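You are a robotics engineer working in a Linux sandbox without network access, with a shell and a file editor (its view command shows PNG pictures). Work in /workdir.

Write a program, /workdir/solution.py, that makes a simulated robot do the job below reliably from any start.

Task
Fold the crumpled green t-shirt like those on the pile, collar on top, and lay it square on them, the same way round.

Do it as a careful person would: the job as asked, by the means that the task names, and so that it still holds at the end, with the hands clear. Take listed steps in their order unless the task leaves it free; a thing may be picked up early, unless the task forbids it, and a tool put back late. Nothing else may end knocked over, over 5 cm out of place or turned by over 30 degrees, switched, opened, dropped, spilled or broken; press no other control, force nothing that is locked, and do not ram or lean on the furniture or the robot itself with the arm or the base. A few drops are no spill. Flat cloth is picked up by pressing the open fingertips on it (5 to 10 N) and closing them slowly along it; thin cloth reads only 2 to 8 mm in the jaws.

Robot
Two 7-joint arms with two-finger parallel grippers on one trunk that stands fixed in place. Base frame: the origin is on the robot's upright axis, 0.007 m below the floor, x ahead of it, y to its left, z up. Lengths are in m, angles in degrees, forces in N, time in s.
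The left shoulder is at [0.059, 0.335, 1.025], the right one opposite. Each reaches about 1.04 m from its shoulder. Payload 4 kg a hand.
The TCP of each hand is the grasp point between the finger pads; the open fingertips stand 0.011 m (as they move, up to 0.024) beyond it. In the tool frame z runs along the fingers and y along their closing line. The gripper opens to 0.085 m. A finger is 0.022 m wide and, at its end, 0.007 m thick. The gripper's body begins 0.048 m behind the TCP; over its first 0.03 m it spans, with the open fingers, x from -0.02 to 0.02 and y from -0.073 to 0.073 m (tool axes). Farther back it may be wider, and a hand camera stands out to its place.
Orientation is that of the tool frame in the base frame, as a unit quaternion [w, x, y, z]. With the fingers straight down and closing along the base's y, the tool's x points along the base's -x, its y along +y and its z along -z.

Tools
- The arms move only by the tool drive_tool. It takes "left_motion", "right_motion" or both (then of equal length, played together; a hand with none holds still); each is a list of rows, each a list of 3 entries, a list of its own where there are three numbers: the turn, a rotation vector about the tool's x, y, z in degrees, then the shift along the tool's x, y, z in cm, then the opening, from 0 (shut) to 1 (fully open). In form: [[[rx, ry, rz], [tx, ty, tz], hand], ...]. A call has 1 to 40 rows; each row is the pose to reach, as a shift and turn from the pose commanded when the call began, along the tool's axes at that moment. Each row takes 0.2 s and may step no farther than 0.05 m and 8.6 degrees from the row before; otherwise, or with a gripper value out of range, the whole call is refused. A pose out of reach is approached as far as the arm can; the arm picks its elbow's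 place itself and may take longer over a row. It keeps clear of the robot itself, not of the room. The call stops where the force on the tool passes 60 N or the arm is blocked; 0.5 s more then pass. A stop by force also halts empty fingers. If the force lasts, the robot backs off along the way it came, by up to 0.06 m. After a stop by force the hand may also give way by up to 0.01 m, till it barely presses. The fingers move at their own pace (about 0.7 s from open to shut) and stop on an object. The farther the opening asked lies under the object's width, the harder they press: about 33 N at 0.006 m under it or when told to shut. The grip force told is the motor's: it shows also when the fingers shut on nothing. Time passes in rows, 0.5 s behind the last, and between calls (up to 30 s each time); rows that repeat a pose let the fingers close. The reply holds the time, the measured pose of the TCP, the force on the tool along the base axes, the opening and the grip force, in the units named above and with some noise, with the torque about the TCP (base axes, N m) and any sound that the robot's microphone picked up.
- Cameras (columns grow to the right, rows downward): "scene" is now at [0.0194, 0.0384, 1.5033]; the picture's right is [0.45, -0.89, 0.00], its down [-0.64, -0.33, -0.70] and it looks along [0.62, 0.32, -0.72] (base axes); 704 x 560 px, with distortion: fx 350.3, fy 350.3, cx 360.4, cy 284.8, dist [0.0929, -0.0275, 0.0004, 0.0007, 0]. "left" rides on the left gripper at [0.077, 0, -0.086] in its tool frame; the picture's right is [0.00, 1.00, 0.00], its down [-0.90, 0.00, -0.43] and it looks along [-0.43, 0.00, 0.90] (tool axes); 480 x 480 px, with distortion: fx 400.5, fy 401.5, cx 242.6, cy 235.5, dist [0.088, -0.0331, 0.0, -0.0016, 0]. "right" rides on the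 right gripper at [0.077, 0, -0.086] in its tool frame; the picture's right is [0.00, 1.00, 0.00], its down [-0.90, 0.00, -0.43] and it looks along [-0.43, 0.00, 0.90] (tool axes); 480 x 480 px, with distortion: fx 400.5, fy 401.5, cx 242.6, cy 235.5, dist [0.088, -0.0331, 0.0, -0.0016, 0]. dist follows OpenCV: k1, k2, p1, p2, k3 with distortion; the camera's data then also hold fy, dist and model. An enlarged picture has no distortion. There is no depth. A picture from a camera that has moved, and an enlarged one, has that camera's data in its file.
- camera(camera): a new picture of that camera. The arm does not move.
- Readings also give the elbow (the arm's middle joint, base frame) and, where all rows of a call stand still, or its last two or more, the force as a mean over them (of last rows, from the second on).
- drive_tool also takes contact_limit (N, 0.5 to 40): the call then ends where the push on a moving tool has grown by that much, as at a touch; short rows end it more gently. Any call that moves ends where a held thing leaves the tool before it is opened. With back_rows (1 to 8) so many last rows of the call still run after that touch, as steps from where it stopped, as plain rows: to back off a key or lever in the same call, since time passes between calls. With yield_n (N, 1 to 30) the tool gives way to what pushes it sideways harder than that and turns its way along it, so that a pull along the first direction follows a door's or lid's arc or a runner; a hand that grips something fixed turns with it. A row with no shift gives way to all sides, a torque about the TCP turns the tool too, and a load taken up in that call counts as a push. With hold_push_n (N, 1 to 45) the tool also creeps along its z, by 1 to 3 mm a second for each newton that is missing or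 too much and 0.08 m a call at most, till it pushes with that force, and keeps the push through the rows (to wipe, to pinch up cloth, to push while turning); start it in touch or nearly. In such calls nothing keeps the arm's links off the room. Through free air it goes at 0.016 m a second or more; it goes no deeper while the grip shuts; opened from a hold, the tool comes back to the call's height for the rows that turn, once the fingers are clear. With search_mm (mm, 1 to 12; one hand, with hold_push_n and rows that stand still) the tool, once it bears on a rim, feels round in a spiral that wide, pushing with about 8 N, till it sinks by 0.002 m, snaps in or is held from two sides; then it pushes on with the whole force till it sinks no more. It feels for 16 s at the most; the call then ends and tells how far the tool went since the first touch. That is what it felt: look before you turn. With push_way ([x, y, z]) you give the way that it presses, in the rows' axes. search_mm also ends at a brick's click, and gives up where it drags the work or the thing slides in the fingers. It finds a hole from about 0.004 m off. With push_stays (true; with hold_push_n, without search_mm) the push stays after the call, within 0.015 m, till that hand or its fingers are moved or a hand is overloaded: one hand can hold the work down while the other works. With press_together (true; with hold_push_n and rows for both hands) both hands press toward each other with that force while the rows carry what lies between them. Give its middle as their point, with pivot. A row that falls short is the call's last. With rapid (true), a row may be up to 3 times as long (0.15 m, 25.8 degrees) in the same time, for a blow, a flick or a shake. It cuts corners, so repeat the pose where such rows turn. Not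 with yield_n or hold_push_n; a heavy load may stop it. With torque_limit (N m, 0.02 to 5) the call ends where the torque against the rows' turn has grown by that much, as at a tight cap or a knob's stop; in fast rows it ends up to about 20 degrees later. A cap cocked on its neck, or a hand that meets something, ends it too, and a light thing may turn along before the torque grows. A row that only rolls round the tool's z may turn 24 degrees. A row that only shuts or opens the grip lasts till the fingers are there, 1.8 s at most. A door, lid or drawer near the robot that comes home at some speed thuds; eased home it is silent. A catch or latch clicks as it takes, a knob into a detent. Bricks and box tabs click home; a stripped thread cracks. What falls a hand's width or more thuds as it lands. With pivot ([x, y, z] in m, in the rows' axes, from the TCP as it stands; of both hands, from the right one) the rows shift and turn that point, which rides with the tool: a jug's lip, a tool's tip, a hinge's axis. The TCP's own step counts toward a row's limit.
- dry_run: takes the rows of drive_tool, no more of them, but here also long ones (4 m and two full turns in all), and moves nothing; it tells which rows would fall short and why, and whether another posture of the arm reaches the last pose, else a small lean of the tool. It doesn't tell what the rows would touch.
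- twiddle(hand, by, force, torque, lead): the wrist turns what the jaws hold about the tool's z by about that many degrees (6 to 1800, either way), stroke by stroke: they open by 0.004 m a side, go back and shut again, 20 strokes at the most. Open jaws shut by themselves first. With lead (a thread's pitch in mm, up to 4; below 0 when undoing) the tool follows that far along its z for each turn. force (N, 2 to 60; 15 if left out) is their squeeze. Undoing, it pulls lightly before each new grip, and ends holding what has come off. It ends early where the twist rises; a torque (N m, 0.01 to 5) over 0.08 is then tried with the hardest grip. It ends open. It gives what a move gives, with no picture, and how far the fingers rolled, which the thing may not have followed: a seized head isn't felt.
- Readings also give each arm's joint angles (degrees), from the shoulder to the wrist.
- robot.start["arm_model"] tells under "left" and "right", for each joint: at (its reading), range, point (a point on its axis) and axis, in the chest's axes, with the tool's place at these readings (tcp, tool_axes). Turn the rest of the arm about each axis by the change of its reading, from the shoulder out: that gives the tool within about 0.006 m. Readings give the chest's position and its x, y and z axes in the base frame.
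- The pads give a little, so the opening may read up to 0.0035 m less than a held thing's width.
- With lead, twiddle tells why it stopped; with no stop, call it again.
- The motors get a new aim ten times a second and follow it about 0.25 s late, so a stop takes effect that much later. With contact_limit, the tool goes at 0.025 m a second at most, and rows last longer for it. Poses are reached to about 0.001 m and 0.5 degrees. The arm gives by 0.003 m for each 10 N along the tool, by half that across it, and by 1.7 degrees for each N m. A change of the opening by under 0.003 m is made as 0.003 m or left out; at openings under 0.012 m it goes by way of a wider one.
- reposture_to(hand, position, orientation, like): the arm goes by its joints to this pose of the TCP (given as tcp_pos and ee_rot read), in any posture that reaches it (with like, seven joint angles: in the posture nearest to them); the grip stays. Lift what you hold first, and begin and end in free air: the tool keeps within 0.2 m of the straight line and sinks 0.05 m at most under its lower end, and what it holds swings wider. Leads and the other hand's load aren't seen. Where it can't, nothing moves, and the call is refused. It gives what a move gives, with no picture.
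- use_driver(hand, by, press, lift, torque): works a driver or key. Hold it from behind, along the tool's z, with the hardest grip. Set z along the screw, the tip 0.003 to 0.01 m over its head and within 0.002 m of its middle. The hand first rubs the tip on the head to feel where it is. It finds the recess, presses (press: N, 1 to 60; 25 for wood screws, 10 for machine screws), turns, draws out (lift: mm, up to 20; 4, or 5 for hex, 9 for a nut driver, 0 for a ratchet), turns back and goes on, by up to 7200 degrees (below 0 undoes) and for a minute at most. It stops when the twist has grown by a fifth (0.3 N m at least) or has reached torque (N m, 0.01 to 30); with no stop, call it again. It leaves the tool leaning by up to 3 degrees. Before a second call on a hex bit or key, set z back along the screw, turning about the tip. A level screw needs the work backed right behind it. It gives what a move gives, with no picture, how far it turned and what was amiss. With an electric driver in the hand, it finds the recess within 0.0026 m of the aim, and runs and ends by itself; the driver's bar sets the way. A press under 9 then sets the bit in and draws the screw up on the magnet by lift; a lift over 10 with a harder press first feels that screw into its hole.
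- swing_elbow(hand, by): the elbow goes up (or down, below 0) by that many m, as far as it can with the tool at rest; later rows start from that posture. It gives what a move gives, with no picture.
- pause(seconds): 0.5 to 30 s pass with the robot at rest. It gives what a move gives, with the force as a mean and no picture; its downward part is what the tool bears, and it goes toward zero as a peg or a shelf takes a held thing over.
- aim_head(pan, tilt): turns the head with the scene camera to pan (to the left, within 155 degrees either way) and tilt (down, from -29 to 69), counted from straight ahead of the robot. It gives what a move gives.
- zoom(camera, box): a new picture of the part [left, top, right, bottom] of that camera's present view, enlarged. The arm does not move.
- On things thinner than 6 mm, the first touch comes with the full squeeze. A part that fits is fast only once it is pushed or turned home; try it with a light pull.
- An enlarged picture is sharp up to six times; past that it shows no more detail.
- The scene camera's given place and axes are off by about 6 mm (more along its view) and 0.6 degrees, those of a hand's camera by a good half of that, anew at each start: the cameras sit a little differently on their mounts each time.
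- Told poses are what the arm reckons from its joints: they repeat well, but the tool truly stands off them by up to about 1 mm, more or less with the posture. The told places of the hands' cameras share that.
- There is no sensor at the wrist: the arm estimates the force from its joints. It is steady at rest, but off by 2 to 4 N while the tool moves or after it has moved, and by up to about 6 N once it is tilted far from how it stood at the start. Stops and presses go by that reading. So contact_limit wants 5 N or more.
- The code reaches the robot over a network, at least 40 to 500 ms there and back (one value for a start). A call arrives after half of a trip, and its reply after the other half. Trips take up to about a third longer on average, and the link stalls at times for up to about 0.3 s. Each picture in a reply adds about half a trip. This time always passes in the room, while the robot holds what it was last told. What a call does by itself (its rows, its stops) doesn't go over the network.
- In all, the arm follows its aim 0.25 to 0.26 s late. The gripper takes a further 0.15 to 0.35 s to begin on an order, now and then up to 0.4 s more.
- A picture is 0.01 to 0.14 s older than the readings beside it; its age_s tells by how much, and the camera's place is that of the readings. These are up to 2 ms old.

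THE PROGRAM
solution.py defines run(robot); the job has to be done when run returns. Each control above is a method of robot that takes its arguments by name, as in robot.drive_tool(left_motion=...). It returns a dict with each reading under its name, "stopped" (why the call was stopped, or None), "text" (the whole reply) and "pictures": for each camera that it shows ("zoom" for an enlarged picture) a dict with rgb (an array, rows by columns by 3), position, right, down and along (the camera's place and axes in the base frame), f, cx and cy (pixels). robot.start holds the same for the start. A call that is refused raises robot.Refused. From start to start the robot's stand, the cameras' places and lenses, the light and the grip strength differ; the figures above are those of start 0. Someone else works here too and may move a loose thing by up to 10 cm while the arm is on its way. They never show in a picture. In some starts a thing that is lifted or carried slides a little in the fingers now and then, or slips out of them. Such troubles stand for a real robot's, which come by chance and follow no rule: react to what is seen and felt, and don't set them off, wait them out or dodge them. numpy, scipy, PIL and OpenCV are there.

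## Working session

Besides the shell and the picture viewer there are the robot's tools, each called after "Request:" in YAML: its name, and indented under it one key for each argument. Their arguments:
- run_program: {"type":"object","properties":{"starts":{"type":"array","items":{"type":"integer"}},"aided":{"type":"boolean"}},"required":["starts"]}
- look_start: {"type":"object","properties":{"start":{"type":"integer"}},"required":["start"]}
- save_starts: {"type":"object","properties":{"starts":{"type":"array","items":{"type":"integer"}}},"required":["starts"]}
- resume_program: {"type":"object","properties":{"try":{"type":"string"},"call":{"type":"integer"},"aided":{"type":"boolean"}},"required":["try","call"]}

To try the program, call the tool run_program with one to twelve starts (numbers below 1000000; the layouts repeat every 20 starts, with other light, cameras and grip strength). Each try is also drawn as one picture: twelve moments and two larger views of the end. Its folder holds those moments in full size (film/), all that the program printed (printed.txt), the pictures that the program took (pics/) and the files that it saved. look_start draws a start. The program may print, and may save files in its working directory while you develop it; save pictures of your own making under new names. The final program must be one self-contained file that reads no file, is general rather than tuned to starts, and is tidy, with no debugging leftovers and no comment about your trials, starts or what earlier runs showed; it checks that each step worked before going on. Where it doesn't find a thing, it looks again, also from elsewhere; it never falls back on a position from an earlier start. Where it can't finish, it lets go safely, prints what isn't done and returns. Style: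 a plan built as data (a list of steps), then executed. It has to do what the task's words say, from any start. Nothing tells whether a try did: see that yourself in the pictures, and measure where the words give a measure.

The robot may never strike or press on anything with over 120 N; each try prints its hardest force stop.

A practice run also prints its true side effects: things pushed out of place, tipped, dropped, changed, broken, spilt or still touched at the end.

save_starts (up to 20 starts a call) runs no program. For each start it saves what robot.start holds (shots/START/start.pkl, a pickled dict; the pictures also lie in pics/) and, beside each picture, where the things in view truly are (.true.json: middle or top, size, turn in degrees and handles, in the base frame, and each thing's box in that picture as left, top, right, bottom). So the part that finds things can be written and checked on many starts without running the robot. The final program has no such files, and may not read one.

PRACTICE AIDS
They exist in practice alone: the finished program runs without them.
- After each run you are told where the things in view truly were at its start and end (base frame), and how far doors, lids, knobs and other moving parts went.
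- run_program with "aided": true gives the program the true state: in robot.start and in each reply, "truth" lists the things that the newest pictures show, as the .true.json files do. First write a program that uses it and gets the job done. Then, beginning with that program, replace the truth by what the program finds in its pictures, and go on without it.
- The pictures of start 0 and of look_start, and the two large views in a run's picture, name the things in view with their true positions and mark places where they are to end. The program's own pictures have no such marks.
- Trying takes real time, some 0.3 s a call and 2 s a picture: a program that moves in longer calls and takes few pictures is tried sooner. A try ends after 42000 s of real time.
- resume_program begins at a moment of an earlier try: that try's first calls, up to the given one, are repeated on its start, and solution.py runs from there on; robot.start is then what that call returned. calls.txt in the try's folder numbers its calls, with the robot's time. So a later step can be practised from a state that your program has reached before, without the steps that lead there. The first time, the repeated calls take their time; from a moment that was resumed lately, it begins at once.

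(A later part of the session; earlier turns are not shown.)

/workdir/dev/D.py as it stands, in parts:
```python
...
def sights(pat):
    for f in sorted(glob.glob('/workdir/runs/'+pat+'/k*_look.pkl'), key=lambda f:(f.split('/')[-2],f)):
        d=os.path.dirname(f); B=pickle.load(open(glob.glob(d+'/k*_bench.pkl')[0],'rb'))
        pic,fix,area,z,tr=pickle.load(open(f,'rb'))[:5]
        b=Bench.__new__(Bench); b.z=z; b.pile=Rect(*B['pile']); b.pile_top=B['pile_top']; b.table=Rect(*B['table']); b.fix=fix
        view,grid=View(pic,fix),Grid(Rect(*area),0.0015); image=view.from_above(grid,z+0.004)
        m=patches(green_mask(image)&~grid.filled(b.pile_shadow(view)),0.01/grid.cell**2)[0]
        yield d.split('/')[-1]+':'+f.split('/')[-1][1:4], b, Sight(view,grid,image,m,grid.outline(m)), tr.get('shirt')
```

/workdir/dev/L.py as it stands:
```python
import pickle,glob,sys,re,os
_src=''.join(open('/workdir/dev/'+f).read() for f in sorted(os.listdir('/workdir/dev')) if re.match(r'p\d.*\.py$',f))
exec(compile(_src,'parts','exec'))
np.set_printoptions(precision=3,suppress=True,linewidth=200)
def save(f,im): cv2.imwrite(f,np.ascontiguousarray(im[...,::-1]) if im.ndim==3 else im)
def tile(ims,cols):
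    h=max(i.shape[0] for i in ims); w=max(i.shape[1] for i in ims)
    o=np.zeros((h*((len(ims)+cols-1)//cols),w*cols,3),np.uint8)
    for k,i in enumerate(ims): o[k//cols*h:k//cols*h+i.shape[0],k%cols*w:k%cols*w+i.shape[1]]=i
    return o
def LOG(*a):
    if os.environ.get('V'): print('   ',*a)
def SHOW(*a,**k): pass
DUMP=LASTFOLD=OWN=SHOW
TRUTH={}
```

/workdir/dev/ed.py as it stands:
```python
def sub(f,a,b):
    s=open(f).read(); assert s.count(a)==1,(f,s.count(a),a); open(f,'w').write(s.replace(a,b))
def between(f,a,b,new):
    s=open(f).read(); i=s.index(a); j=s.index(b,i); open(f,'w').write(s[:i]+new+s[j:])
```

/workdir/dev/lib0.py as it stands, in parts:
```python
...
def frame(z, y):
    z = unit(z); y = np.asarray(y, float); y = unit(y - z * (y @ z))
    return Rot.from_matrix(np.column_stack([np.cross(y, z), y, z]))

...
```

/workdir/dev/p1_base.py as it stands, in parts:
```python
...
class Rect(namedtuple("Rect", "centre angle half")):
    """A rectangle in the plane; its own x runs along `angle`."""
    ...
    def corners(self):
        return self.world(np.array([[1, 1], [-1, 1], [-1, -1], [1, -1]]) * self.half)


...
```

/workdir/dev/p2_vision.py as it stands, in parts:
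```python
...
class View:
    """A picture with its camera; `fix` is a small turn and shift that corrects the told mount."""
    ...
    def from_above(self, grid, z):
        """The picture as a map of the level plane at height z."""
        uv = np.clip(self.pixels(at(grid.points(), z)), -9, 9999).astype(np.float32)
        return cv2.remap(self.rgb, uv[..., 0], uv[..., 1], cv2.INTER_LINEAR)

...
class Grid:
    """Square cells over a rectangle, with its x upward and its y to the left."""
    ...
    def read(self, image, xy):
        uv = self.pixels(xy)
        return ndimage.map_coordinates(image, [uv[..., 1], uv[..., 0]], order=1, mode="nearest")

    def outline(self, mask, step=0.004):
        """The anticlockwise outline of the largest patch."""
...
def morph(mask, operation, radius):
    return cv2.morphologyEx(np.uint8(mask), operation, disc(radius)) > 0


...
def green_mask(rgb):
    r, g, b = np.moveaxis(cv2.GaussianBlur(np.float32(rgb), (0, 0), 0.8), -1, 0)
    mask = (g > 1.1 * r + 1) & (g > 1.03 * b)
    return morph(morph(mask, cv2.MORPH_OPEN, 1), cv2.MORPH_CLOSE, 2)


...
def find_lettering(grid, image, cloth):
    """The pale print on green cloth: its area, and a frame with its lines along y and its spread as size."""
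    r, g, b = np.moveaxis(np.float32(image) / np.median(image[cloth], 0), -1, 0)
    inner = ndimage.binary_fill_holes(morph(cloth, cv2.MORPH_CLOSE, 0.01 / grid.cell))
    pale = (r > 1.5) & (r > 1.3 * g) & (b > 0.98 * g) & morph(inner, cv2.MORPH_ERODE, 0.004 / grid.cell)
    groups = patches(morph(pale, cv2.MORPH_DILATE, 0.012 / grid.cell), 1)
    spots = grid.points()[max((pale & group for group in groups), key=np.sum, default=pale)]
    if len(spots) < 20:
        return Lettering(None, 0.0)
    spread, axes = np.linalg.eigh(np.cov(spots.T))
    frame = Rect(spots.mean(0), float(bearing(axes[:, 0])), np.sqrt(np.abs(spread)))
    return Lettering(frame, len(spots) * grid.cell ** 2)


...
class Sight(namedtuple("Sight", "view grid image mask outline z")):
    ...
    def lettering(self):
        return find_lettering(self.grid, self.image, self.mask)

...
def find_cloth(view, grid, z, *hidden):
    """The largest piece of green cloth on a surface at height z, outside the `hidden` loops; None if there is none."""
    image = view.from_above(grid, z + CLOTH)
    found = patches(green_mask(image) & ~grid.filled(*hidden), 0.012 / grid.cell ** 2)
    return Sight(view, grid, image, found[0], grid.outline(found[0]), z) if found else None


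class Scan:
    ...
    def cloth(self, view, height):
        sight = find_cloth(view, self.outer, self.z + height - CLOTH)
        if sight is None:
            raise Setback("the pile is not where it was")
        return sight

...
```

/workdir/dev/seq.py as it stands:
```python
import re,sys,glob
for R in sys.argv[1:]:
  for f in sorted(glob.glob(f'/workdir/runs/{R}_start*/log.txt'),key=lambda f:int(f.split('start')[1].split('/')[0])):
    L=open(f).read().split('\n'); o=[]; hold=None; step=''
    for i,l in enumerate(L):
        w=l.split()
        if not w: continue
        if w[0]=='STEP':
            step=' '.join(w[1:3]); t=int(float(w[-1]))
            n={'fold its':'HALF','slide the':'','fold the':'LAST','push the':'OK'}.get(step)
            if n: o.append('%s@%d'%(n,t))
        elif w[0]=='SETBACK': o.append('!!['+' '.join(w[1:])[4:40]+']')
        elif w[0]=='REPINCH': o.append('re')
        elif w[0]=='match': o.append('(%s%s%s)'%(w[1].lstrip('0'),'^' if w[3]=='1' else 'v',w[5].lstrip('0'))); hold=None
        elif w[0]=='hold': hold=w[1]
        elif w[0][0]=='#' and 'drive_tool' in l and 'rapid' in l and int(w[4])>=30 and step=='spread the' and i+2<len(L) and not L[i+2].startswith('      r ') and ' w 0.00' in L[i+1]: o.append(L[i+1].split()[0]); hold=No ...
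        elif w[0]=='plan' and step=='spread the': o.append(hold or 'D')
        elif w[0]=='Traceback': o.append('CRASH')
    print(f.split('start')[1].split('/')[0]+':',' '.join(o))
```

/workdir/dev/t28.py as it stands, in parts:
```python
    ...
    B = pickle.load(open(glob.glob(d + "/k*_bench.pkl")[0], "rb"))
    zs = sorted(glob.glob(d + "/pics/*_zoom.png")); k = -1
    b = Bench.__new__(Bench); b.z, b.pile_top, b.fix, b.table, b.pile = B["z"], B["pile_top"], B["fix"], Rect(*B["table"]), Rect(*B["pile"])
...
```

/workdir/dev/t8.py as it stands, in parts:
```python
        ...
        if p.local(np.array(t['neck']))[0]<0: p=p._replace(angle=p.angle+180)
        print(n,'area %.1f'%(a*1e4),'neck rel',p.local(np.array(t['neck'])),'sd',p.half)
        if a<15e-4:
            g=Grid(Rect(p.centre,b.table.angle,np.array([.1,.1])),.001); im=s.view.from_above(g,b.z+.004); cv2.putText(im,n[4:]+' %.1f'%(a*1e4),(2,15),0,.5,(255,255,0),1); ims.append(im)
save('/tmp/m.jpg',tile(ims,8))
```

```bash
cd /workdir/dev; python seq.py 019; cd ../runs; grep -A12 "^STEP push the pile" 019_start3012/log.txt | head -40 | cut -c1-330
```

```text
3000: (.36v.27) r l r D (.39v.53) r D (.82v.76) side (1.61v1.04) top (1.02^.91) HALF@260 LAST@328 re OK@418
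3007: (.35v.27) l l l D (.98v.72) top (1.12^.91) HALF@160 LAST@225 !![shirt does not lie square on the pil] (.38v.37) l D (.33v.36) l D (.45v.58) l D !![ve was stopped: stopped in row 16 (l] (.74v.75) l l l D (.95^.78) l D (.85v.74) l D re (.64v.62) l D (.84^.71) l D (.78v.74) l l D (.58^.64) l l l D (.93v.84) l l l D (1.06^.80) l D
3008: (.36v.26) r l D (1.12^.75) side re (1.31^.90) HALF@169 !![fold across the waist is not straigh] (.47^.55) top (.33^.43) r l D (1.07^.79) top (1.24^1.00) HALF@348 re LAST@430 OK@484
3010: (.40v.26) r l D (1.03^.73) side (1.65^.99) HALF@138 LAST@203 !![ed redo] (.33v.32) r D (.97v.67) top (1.11^.82) HALF@375 re !![chest does not lie smooth on top] (.64^.53) top (.85^.96) HALF@447 LAST@507 OK@554
3011: (.41v.26) r l D (.93^.73) top (1.60^.97) HALF@151 LAST@223 !![ed redo] (.40^.37) r l D (1.02^.72) top (1.27^1.01) HALF@431 LAST@500 OK@557
3012: (.36v.24) re re re !![fingers get too little cloth] (.56v.23) re re l l D (.67^.54) l l D (.31v.30) l l D (.70^.60) l l l D (.76^.59) l l D (1.05v.75) top (1.07^.84) HALF@494 LAST@563 OK@616 !![pile cannot be made out] OK@623 !![pile cannot be made out] OK@628 !![pile cannot be made out] OK@635 !![pile cannot be made out] OK@642 !![pile cannot be made out] OK@649 !![pile cannot be made out] OK@656 !![pile cannot be made out] OK@663 !![pile cannot be made out] OK@670 !![pile cannot be made out] OK@676 !![pile cannot be made out] OK@683 !![pile cannot be made out] OK@690 !![pile cannot be made out] OK@696 !![pile cannot be made out] OK@703 !![pile cannot be made out]
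3013: (.39v.26) r l D (.93v.71) top (1.09^.84) HALF@139 !![chest does not lie smooth on top] (.93v.55) top (1.04^.75) HALF@204 !![chest does not lie smooth on top] (.56v.53) top (1.15^.88) HALF@259 LAST@323 !![chest does not lie smooth on top] (.56v.53) top (.66^.52) top (.76^.54) top (.70^.54) top (1.28^.88) HALF@463 !![chest does not lie smooth on top] (.63v.54) top (1.09^.85) HALF@525 LAST@584 re OK@634
3014: (.36v.26) r l r D (.44v.51) r l D (.56v.57) side (1.08v.88) side (1.15^.85) HALF@276 !![fold across the waist is not straigh] (.48^.51) top (.39^.42) r D (.37^.59) r l D (.70^.53) top (1.31^1.00) side (1.61^1.02) HALF@522 LAST@593 OK@644
3015: (.42v.27) l l l l D (.80v.78) l D (.90^.70) side (1.50^.99) HALF@265 re !![fold across the waist is not straigh] (.62^.49) top (1.50^.94) HALF@347 LAST@420 OK@473
3016: (.41v.27) r l D (1.17^.79) side (1.69^.98) HALF@144 !![fold across the waist is not straigh] (.53^.55) top re (1.18^1.05) HALF@215 LAST@275 OK@322
3017: (.43v.27) l l l D (1.06v.71) top (1.12^.83) HALF@151 LAST@212 re OK@263
3019: (.36v.26) r l r l D (.27v.50) r l D (.45^.56) r l D (1.04v.75) side (1.01^.88) HALF@351 !![fold across the waist is not straigh] (.57^.46) top (.49^.53) top (1.31^.99) HALF@454 re LAST@528 re !![shirt does not lie square on the pil] (.40^.37) r D (.88v.59) top (.84^.69) hem (1.28^.98) HALF@801 LAST@866 re OK@952
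STEP push the pile back to its place 616.4
#209 t=616 zoom rows 0 real 1 sim 0.0  
      truth [[0.852, 0.281, 0.782], [0.9, 0.255, 0.783], [0.815, 0.246, 0.782], [0.87, 0.182, 0.79]] [0.889, 0.277, 0.783] 0.27 0.813 
pile Rect(centre=array([0.832, 0.19 ]), angle=50.939233526399676, half=array([0.112, 0.094])) Lettering(frame=Rect(centre=array([0.782, 0.192]), angle=-85.00000000000107, half=array([0.002, 0.003])), area=9.675000000000001e-05) [([0.822, 0.197, 0.77], 52.0), ([0.835, 0.2, 0.749], 49.0)]
miss 0.0158
#210 t=616 zoom rows 0 real 1 sim 0.0  
      truth [[0.852, 0.281, 0.782], [0.9, 0.255, 0.783], [0.815, 0.246, 0.782], [0.87, 0.182, 0.79]] [0.889, 0.277, 0.783] 0.27 0.813 
pile Rect(centre=array([0.833, 0.188]), angle=50.37855170775528, half=array([0.112, 0.094])) Lettering(frame=Rect(centre=array([0.781, 0.193]), angle=-63.97636977382011, half=array([0.002, 0.003])), area=6.075e-05) [([0.822, 0.197, 0.77], 52.0), ([0.835, 0.2, 0.749], 49.0)]
miss 0.0121
SETBACK the pile cannot be made out
#211 t=623 drive_tool rows 7 real 2 sim 6.8  
      l [0.246 0.684 1.056] hd 62 ln 0 w 0.0252 F [-0.7, 0.1, 1.6] g 0.0 j [-34, 13, 36, 87, -8, 82, 9]
      r [ 0.245 -0.685  1.053] hd -62 ln 0 w 0.0248 F [-2.2, 0.7, -2.8] g 0.1 j [-53, 12, 13, 87, -3, 81, 4]
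STEP push the pile back to its place 623.2
#212 t=623 zoom rows 0 real 1 sim 0.0  
      truth [[0.852, 0.281, 0.782], [0.9, 0.255, 0.783], [0.815, 0.246, 0.782], [0.87, 0.182, 0.79]] [0.889, 0.277, 0.783] 0.27 0.813 
pile Rect(centre=array([0.833, 0.189]), angle=50.65272617695909, half=array([0.112, 0.094])) Lettering(frame=Rect(centre=array([0.782, 0.192]), angle=-95.28780171497878, half=array([0.002, 0.004])), area=0.00010125000000000001) [([0.822, 0.197, 0.77], 52.0), ([0.835, 0.2, 0.749], 49.0)]
miss 0.0131
#213 t=623 zoom rows 0 real 1 sim 0.0  
      truth [[0.852, 0.281, 0.782], [0.9, 0.255, 0.783], [0.815, 0.246, 0.782], [0.87, 0.182, 0.79]] [0.889, 0.277, 0.783] 0.27 0.813 
pile Rect(centre=array([0.833, 0.19 ]), angle=50.576516020770896, half=array([0.112, 0.094])) Lettering(frame=Rect(centre=array([0.783, 0.192]), angle=-100.11950857298595, half=array([0.002, 0.004])), area=9.675000000000001e-05) [([0.822, 0.197, 0.77], 52.0), ([0.835, 0.2, 0.749], 49.0)]
miss 0.0141
SETBACK the pile cannot be made out
#214 t=628 drive_tool rows 7 real 2 sim 4.3  
      l [0.246 0.684 1.087] hd 62 ln 0 w 0.0252 F [0.9, 0.0, -0.1] g 0.0 j [-35, 12, 36, 82, -7, 87, 8]
      r [ 0.245 -0.685  1.084] hd -62 ln 0 w 0.0248 F [0.2, 0.8, -1.8] g 0.0 j [-52, 12, 13, 82, -3, 86, 3]
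--
STEP push the pile back to its place 628.9
#216 t=629 zoom rows 0 real 1 sim 0.0  
      truth [[0.852, 0.281, 0.782], [0.9, 0.255, 0.783], [0.815, 0.246, 0.782], [0.87, 0.182, 0.79]] [0.889, 0.277, 0.783] 0.27 0.813 
pile Rect(centre=array([0.833, 0.19 ]), angle=50.97487641021105, half=array([0.112, 0.094])) Lettering(frame=Rect(centre=array([0.782, 0.192]), angle=-87.5958499437595, half=array([0.002, 0.003])), area=9.45e-05) [([0.822, 0.197, 0.77], 52.0), ([0.835, 0.2, 0.749], 49.0)]
miss 0.0139
#217 t=629 zoom rows 0 real 1 sim 0.0  
      truth [[0.852, 0.281, 0.782], [0.9, 0.255, 0.783], [0.815, 0.246, 0.782], [0.87, 0.182, 0.79]] [0.889, 0.277, 0.783] 0.27 0.813 
pile Rect(centre=array([0.833, 0.191]), angle=50.74802730687358, half=array([0.112, 0.094])) Lettering(frame=Rect(centre=array([0.782, 0.193]), angle=-85.00000000000043, half=array([0.002, 0.003])), area=7.2e-05) [([0.822, 0.197, 0.77], 52.0), ([0.835, 0.2, 0.749], 49.0)]
miss 0.0129
SETBACK the pile cannot be made out
#218 t=634 drive_tool rows 7 real 2 sim 5.1  
      l [0.248 0.684 1.062] hd 62 ln 0 w 0.0252 F [0.1, 0.5, -0.5] g 0.0 j [-35, 13, 36, 86, -8, 83, 9]
      r [ 0.248 -0.683  1.062] hd -62 ln 0 w 0.0248 F [1.3, 1.0, -3.5] g 0.1 j [-52, 12, 13, 86, -3, 83, 3]
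```

```bash
cd /workdir/dev; cat > t30.py <<'E'
from L import *
import json
d = sys.argv[1]; zs = sorted(glob.glob(d + "/pics/*_zoom.png")); ns = [int(m.group(1)) for l in open(d + "/log.txt") if (m := re.match(r"#(\d+) t=\d+ zoom", l))]
ims = []
for n in sys.argv[2:]:
    im = cv2.imread(zs[ns.index(int(n))])[..., ::-1].copy(); m = green_mask(im); o = im.copy(); o[m] = o[m] // 2 + [120, 0, 120]
    ims += [im, o]; print(im.shape, np.median(im[m], 0), np.percentile(im[m][:, 1] / np.maximum(im[m][:, 2], 1), [5, 50, 95]))
save("/tmp/m.jpg", tile([cv2.resize(i, None, fx=.7, fy=.7) for i in ims], 4))
E
python t30.py ../runs/019_start3012 21 209
```

```text
(563, 704, 3) [57. 91. 84.] [1.028 1.077 1.141]
(563, 704, 3) [ 75. 116. 110.] [1.03  1.062 1.167]
```

View /tmp/m.jpg

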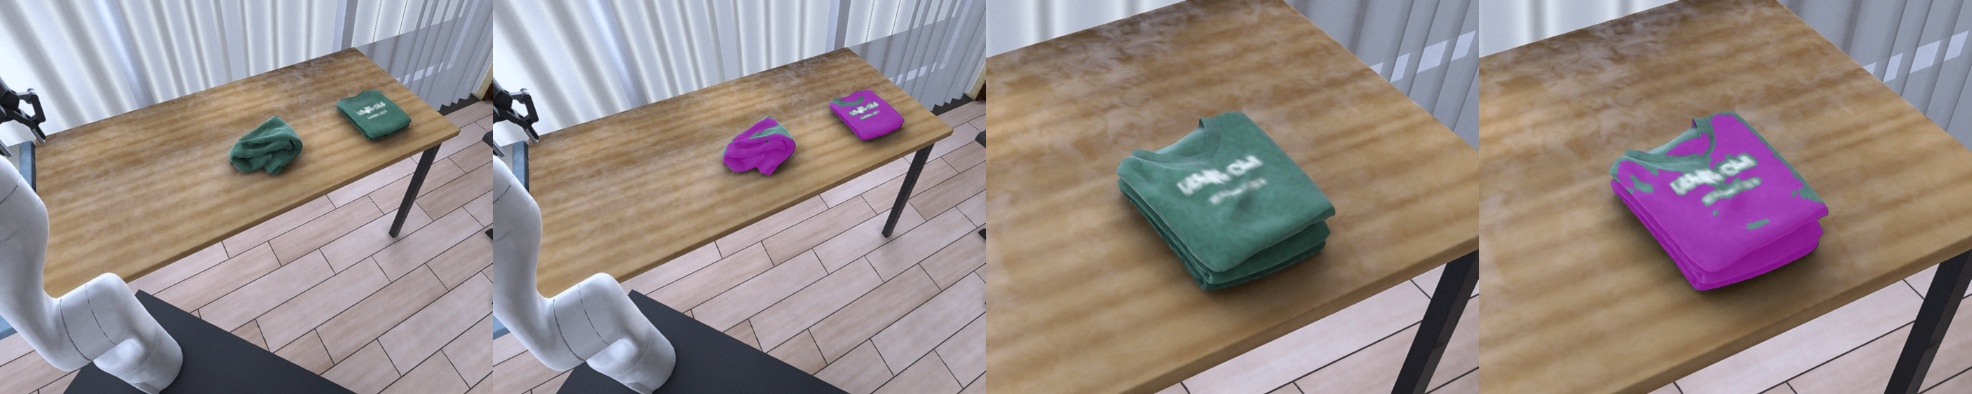

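Request:
save_starts:
  starts: [5000,5001,5002,5003,5004,5005,5006,5007,5008,5009,5010,5011,5012,5013,5014,5015,5016,5017,5018,5019]

```text
shots/5000: start.pkl, pics/000_scene.true.json, pics/000_right.true.json, pics/000_left.true.json
shots/5001: start.pkl, pics/000_scene.true.json, pics/000_right.true.json, pics/000_left.true.json
shots/5002: start.pkl, pics/000_scene.true.json, pics/000_right.true.json, pics/000_left.true.json
shots/5003: start.pkl, pics/000_scene.true.json, pics/000_right.true.json, pics/000_left.true.json
shots/5004: start.pkl, pics/000_scene.true.json, pics/000_right.true.json, pics/000_left.true.json
shots/5005: start.pkl, pics/000_scene.true.json, pics/000_right.true.json, pics/000_left.true.json
shots/5006: start.pkl, pics/000_scene.true.json, pics/000_right.true.json, pics/000_left.true.json
shots/5007: start.pkl, pics/000_scene.true.json, pics/000_right.true.json, pics/000_left.true.json
shots/5008: start.pkl, pics/000_scene.true.json, pics/000_right.true.json, pics/000_left.true.json
shots/5009: start.pkl, pics/000_scene.true.json, pics/000_right.true.json, pics/000_left.true.json
shots/5010: start.pkl, pics/000_scene.true.json, pics/000_right.true.json, pics/000_left.true.json
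shots/5011: start.pkl, pics/000_scene.true.json, pics/000_right.true.json, pics/000_left.true.json
shots/5012: start.pkl, pics/000_scene.true.json, pics/000_right.true.json, pics/000_left.true.json
shots/5013: start.pkl, pics/000_scene.true.json, pics/000_right.true.json, pics/000_left.true.json
shots/5014: start.pkl, pics/000_scene.true.json, pics/000_right.true.json, pics/000_left.true.json
shots/5015: start.pkl, pics/000_scene.true.json, pics/000_right.true.json, pics/000_left.true.json
shots/5016: start.pkl, pics/000_scene.true.json, pics/000_right.true.json, pics/000_left.true.json
shots/5017: start.pkl, pics/000_scene.true.json, pics/000_right.true.json, pics/000_left.true.json
shots/5018: start.pkl, pics/000_scene.true.json, pics/000_right.true.json, pics/000_left.true.json
shots/5019: start.pkl, pics/000_scene.true.json, pics/000_right.true.json, pics/000_left.true.json
```

Request:
save_starts:
  starts: [5020,5021,5022,5023,5024,5025,5026,5027,5028,5029,5030,5031,5032,5033,5034,5035,5036,5037,5038,5039]

```text
shots/5020: start.pkl, pics/000_scene.true.json, pics/000_right.true.json, pics/000_left.true.json
shots/5021: start.pkl, pics/000_scene.true.json, pics/000_right.true.json, pics/000_left.true.json
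shots/5022: start.pkl, pics/000_scene.true.json, pics/000_right.true.json, pics/000_left.true.json
shots/5023: start.pkl, pics/000_scene.true.json, pics/000_right.true.json, pics/000_left.true.json
shots/5024: start.pkl, pics/000_scene.true.json, pics/000_right.true.json, pics/000_left.true.json
shots/5025: start.pkl, pics/000_scene.true.json, pics/000_right.true.json, pics/000_left.true.json
shots/5026: start.pkl, pics/000_scene.true.json, pics/000_right.true.json, pics/000_left.true.json
shots/5027: start.pkl, pics/000_scene.true.json, pics/000_right.true.json, pics/000_left.true.json
shots/5028: start.pkl, pics/000_scene.true.json, pics/000_right.true.json, pics/000_left.true.json
shots/5029: start.pkl, pics/000_scene.true.json, pics/000_right.true.json, pics/000_left.true.json
shots/5030: start.pkl, pics/000_scene.true.json, pics/000_right.true.json, pics/000_left.true.json
shots/5031: start.pkl, pics/000_scene.true.json, pics/000_right.true.json, pics/000_left.true.json
shots/5032: start.pkl, pics/000_scene.true.json, pics/000_right.true.json, pics/000_left.true.json
shots/5033: start.pkl, pics/000_scene.true.json, pics/000_right.true.json, pics/000_left.true.json
shots/5034: start.pkl, pics/000_scene.true.json, pics/000_right.true.json, pics/000_left.true.json
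shots/5035: start.pkl, pics/000_scene.true.json, pics/000_right.true.json, pics/000_left.true.json
shots/5036: start.pkl, pics/000_scene.true.json, pics/000_right.true.json, pics/000_left.true.json
shots/5037: start.pkl, pics/000_scene.true.json, pics/000_right.true.json, pics/000_left.true.json
shots/5038: start.pkl, pics/000_scene.true.json, pics/000_right.true.json, pics/000_left.true.json
shots/5039: start.pkl, pics/000_scene.true.json, pics/000_right.true.json, pics/000_left.true.json
```

```bash
cd /workdir/dev; cat > t31.py <<'E'
from L import *
import json
rows = []
def load(f):
    p = json.load(open(f[:-3] + "json")); p["rgb"] = cv2.imread(f)[..., ::-1].copy(); return p
if __name__ == "__main__":
  for f in sorted(glob.glob("../shots/*/pics/000_*.png")) + sorted(glob.glob("../runs/01[89]*/pics/000_*.png")):
    im = load(f)["rgb"]; r, g, b = np.moveaxis(cv2.GaussianBlur(np.float32(im), (0, 0), 1) + 1, -1, 0)
    core = morph((g > 1.15 * r) & (g > 0.98 * b), cv2.MORPH_OPEN, 2)
    if core.sum() < 500: continue
    ring = morph(core, cv2.MORPH_DILATE, 14) & ~ndimage.binary_fill_holes(morph(core, cv2.MORPH_DILATE, 6))
    rows.append((f.split("/")[2][-4:] + f[-9:-4], np.median(g[core]), np.median((g / r)[core]), np.median((g / b)[core]), np.median((g / r)[ring]), np.median((g / b)[ring])))
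  A = np.array([r[1:] for r in rows]); sc = np.array(["scene" in r[0] for r in rows])
  for m in (sc, ~sc): print(m.sum()); print(np.percentile(A[m], [0, 2, 10, 50, 90, 98, 100], axis=0))
  for k in (0, 1, 2):
    o = np.argsort(A[:, k]); print([(rows[i][0], round(float(A[i, k]), 2)) for i in list(o[:6]) + list(o[-4:])])
E
python t31.py
```

```text
124
[[ 54.862   1.295   1.072   0.725   1.087]
 [ 59.178   1.308   1.111   0.735   1.159]
 [ 64.187   1.373   1.126   0.758   1.217]
 [ 77.132   1.431   1.217   0.805   1.333]
 [ 97.349   1.513   1.303   0.861   1.45 ]
 [120.748   1.563   1.342   0.892   1.506]
 [133.826   1.603   1.36    0.9     1.522]]
233
[[ 37.069   1.245   1.077   0.7     0.9  ]
 [ 51.362   1.294   1.108   0.733   1.013]
 [ 60.297   1.362   1.148   0.761   1.137]
 [ 83.818   1.45    1.231   0.81    1.32 ]
 [105.82    1.542   1.321   0.878   1.48 ]
 [112.45    1.608   1.362   0.946   1.541]
 [140.191   1.627   1.392   1.044   1.585]]
[('6right', 37.07), ('5007right', 43.22), ('2015right', 44.78), ('5038right', 49.0), ('2017right', 50.66), ('5018right', 51.76), ('108scene', 122.19), ('3013scene', 125.8), ('5008scene', 133.83), ('5005right', 140.19)]
[('5027right', 1.25), ('19_left', 1.25), ('1010_left', 1.26), ('101_left', 1.28), ('2018right', 1.29), ('2000scene', 1.29), ('5007right', 1.61), ('5022right', 1.61), ('5038right', 1.62), ('5013_left', 1.63)]
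[('3012scene', 1.07), ('5014right', 1.08), ('5014scene', 1.09), ('3012_left', 1.09), ('5022_left', 1.1), ('5001right', 1.11), ('2018right', 1.37), ('16right', 1.37), ('5027right', 1.37), ('2000right', 1.39)]
```

```bash
cd /workdir/dev; cat > /tmp/e.py <<'E'
import sys; sys.path.insert(0, "/workdir/dev")
from ed import *
between("p2_vision.py", "def green_mask(rgb):", "    return morph(morph(mask", '''def green_mask(rgb):
    """The green cloth. Its shade is taken from its clearest part, since the cameras' colour casts differ."""
    r, g, b = np.moveaxis(cv2.GaussianBlur(np.float32(rgb), (0, 0), 0.8), -1, 0) + 1
    clear = morph((g > 1.15 * r + 2) & (g > b) & (g * g > 1.35 * r * b), cv2.MORPH_OPEN, 2)
    if not clear.any():
        return clear
    mask = (g > 0.77 * np.median((g / r)[clear]) * r + 1) & (g > 0.82 * np.median((g / b)[clear]) * b)
''')
E
python /tmp/e.py; cd ../runs; grep -c sightings 01[5-9]_*/log.txt | grep -v ":1"; grep -h sightings 01[5-9]_*/log.txt | awk '{print $2}' | sort | uniq -c; cd ../dev; cat > t32.py <<'E'
from L import *
ims = []
for d in sorted(glob.glob("../runs/%s*" % sys.argv[1])):
    n = 0; L_ = open(d + "/log.txt").read().split("\n")
    for l in L_:
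        if (m := re.match(r"#(\d+) ", l)): n = int(m.group(1))
        if l.startswith("SETBACK") and sys.argv[2] in l:
            f = [f for f in sorted(glob.glob(d + "/k*_look.pkl")) if int(f.split("/k")[-1][:3]) <= n][-1]
            pic, fix, area, z, T, pile = pickle.load(open(f, "rb")); s = find_cloth(View(pic, fix), Grid(Rect(*area), .0015), z, Rect(*pile)._replace(half=pile[2] + .04).corners()); le = s.lettering()
            print(f[8:], "area %.1f" % (le.area * 1e4), le.frame and le.frame.half)
            g = Grid(Rect(s.outline.mean(0), area[1], np.array([.28, .3])), 0.001); im = s.view.from_above(g, z)
            cv2.putText(im, f[17:26], (5, 30), 0, 1, (255, 255, 0), 2)
            last = lambda k: cv2.imread([f for f in sorted(glob.glob(d + "/d*_%s.jpg" % k)) if int(f.split("/d")[-1][:3]) <= n][-1])[..., ::-1]
            ims += [cv2.resize(i, (330, 308), interpolation=cv2.INTER_AREA) for i in (last("flat"), last("air"), im)]
save("/tmp/m.jpg", tile(ims, 6))
E
python t32.py 019 "chest does"
```

```text
     48 2
019_start3010/k151_look.pkl area 8.8 [0.008 0.018]
019_start3013/k062_look.pkl area 4.5 [0.015 0.022]
019_start3013/k086_look.pkl area 0.0 None
019_start3013/k127_look.pkl area 22.4 [0.015 0.03 ]
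019_start3013/k190_look.pkl area 0.0 None
```

View /tmp/m.jpg

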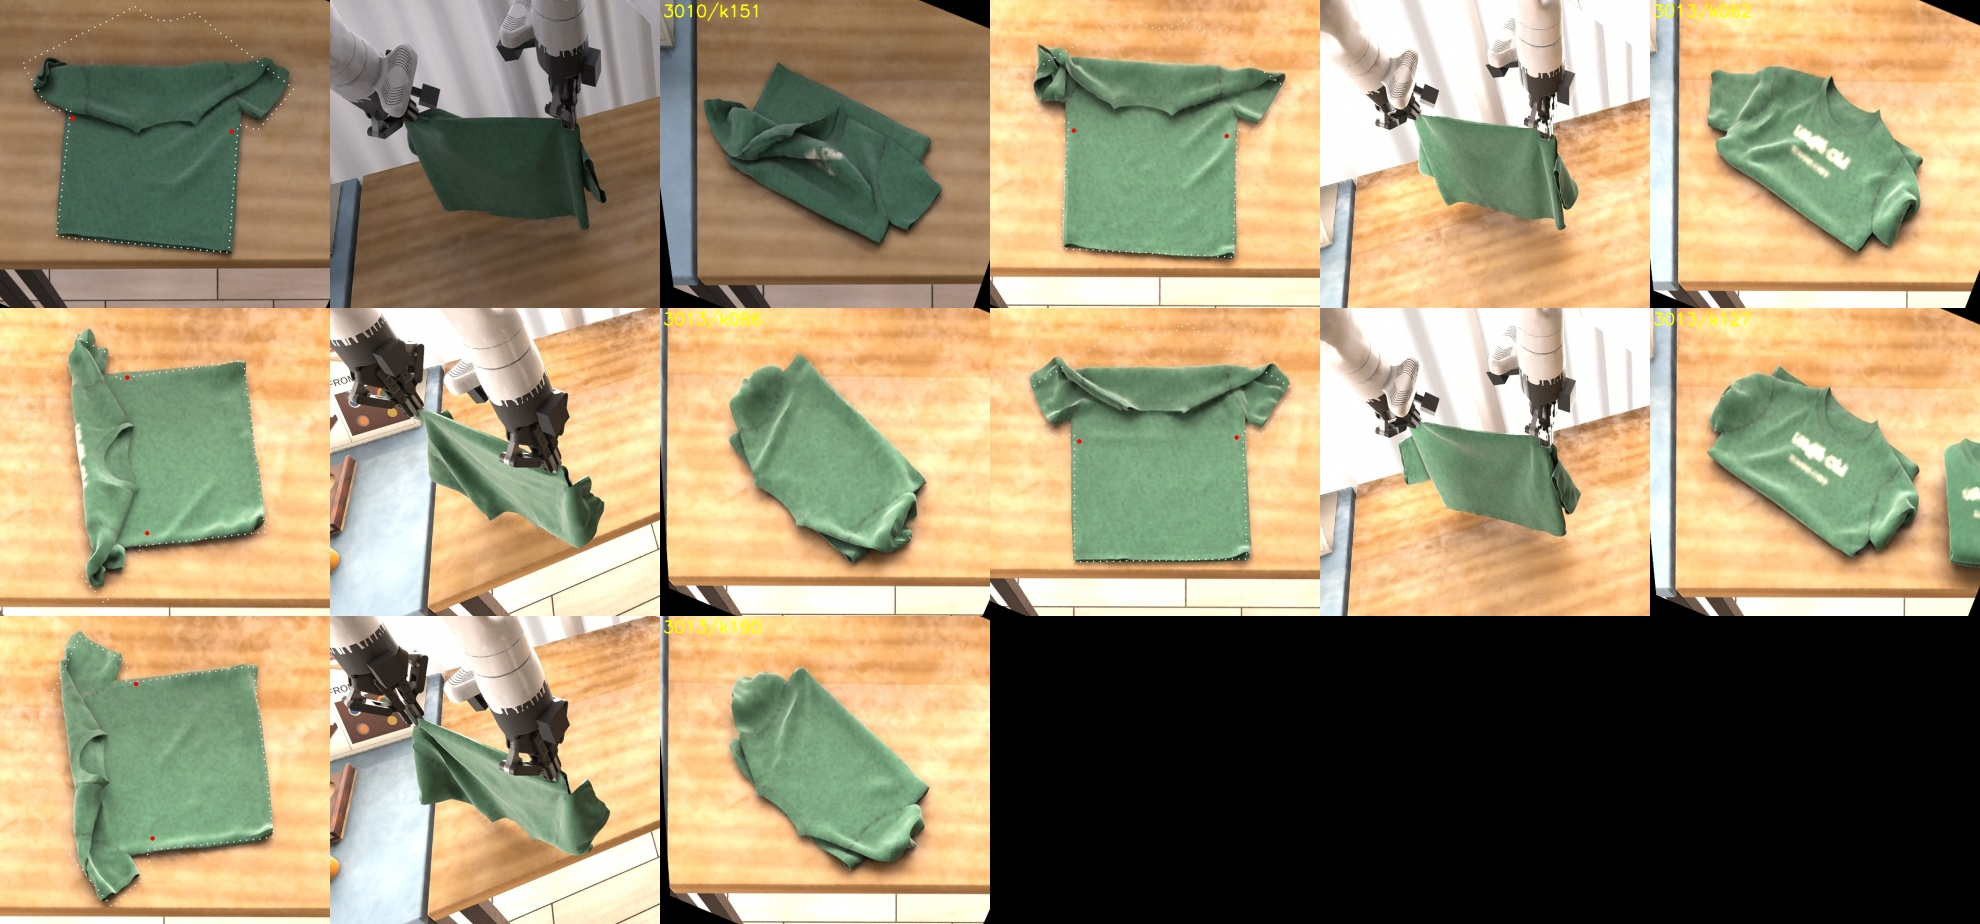

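```bash
cd /workdir/dev; cat > /tmp/e.py <<'E'
import sys; sys.path.insert(0, "/workdir/dev")
from ed import *
sub("p2_vision.py", '''    pale = (r > 1.5) & (r > 1.3 * g) & (b > 0.98 * g) & morph(inner, cv2.MORPH_ERODE, 0.004 / grid.cell)
''', '''    redder = np.where(image[..., 0] > 215, 1.17, 1.3)  # less shows of it where the picture is overexposed
    pale = (r > 1.5) & (r > redder * g) & (b > 0.98 * g) & morph(inner, cv2.MORPH_ERODE, 0.004 / grid.cell)
''')
E
python /tmp/e.py; python t32.py 019 "chest does"; python t32.py 019 "not straight"; grep -h -B1 "SETBACK the fold across" ../runs/019*/log.txt | grep half | cut -c1-400
```

```text
019_start3010/k151_look.pkl area 8.8 [0.008 0.018]
019_start3013/k062_look.pkl area 27.2 [0.015 0.031]
019_start3013/k086_look.pkl area 0.0 None
019_start3013/k127_look.pkl area 28.6 [0.015 0.031]
019_start3013/k190_look.pkl area 0.0 None
019_start3008/k067_look.pkl area 26.1 [0.015 0.031]
019_start3014/k106_look.pkl area 25.0 [0.013 0.031]
019_start3015/k096_look.pkl area 26.6 [0.015 0.031]
019_start3016/k064_look.pkl area 27.8 [0.015 0.03 ]
019_start3019/k128_look.pkl area 26.5 [0.014 0.031]
half: slope 6.0 top 0.030 fold [-0.199 -0.2   -0.198 -0.197 -0.198 -0.2   -0.2   -0.199 -0.197] hem {1: 0.033399858230561214, -1: 0.014189103362172342} width -0.21325359575650416 0.2093259378445074 laid [-0.023 -0.007] -3.5647267809122525 own [[0.014, 0.139], [0.014, -0.167], [-0.071, -0.197], [-0.131, 0.175], [-0.013, 0.009]]
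half: slope 10.9 top 0.036 fold [-0.181 -0.18  -0.18  -0.182 -0.182 -0.181 -0.181 -0.18  -0.179] hem {1: 0.006867068457410003, -1: 0.05161860669826557} width -0.20389857203531297 0.1943582934011176 laid [-0.031  0.003] -0.34255939688478065 own [[-0.039, 0.115], [0.042, -0.15], [-0.085, -0.184], [-0.089, 0.154], [0.004, 0.001]]
half: slope 15.9 top -0.002 fold [-0.216 -0.217 -0.218 -0.218 -0.219 -0.22  -0.221 -0.222 -0.224] hem {1: -0.01913938775307189, -1: -0.03071216105419082} width -0.18361697352918996 0.20782444747450934 laid [-0.006 -0.032] -8.034591459716808 own [[-0.019, 0.13], [-0.097, -0.143], [-0.092, -0.136], [-0.156, 0.177], [-0.014, 0.014]]
half: slope -0.6 top 0.020 fold [-0.215 -0.217 -0.218 -0.219 -0.22  -0.219 -0.217 -0.216 -0.216] hem {1: 0.00011403021052514006, -1: 0.0008650496549360426} width -0.1940029593550203 0.21017663985551716 laid [-0.023  0.008] 0.9418479123299903 own [[-0.019, 0.152], [0.001, -0.137], [-0.124, -0.179], [-0.101, 0.19], [0.001, 0.001]]
half: slope 15.1 top 0.016 fold [-0.187 -0.187 -0.186 -0.188 -0.188 -0.188 -0.188 -0.188 -0.188] hem {1: -0.0251999309183156, -1: -0.0029862408676473717} width -0.1929368239680456 0.19744452553106445 laid [-0.038 -0.011] -3.029089393681545 own [[-0.093, 0.085], [-0.03, -0.148], [-0.091, -0.179], [-0.108, 0.168], [-0.011, 0.022]]
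```

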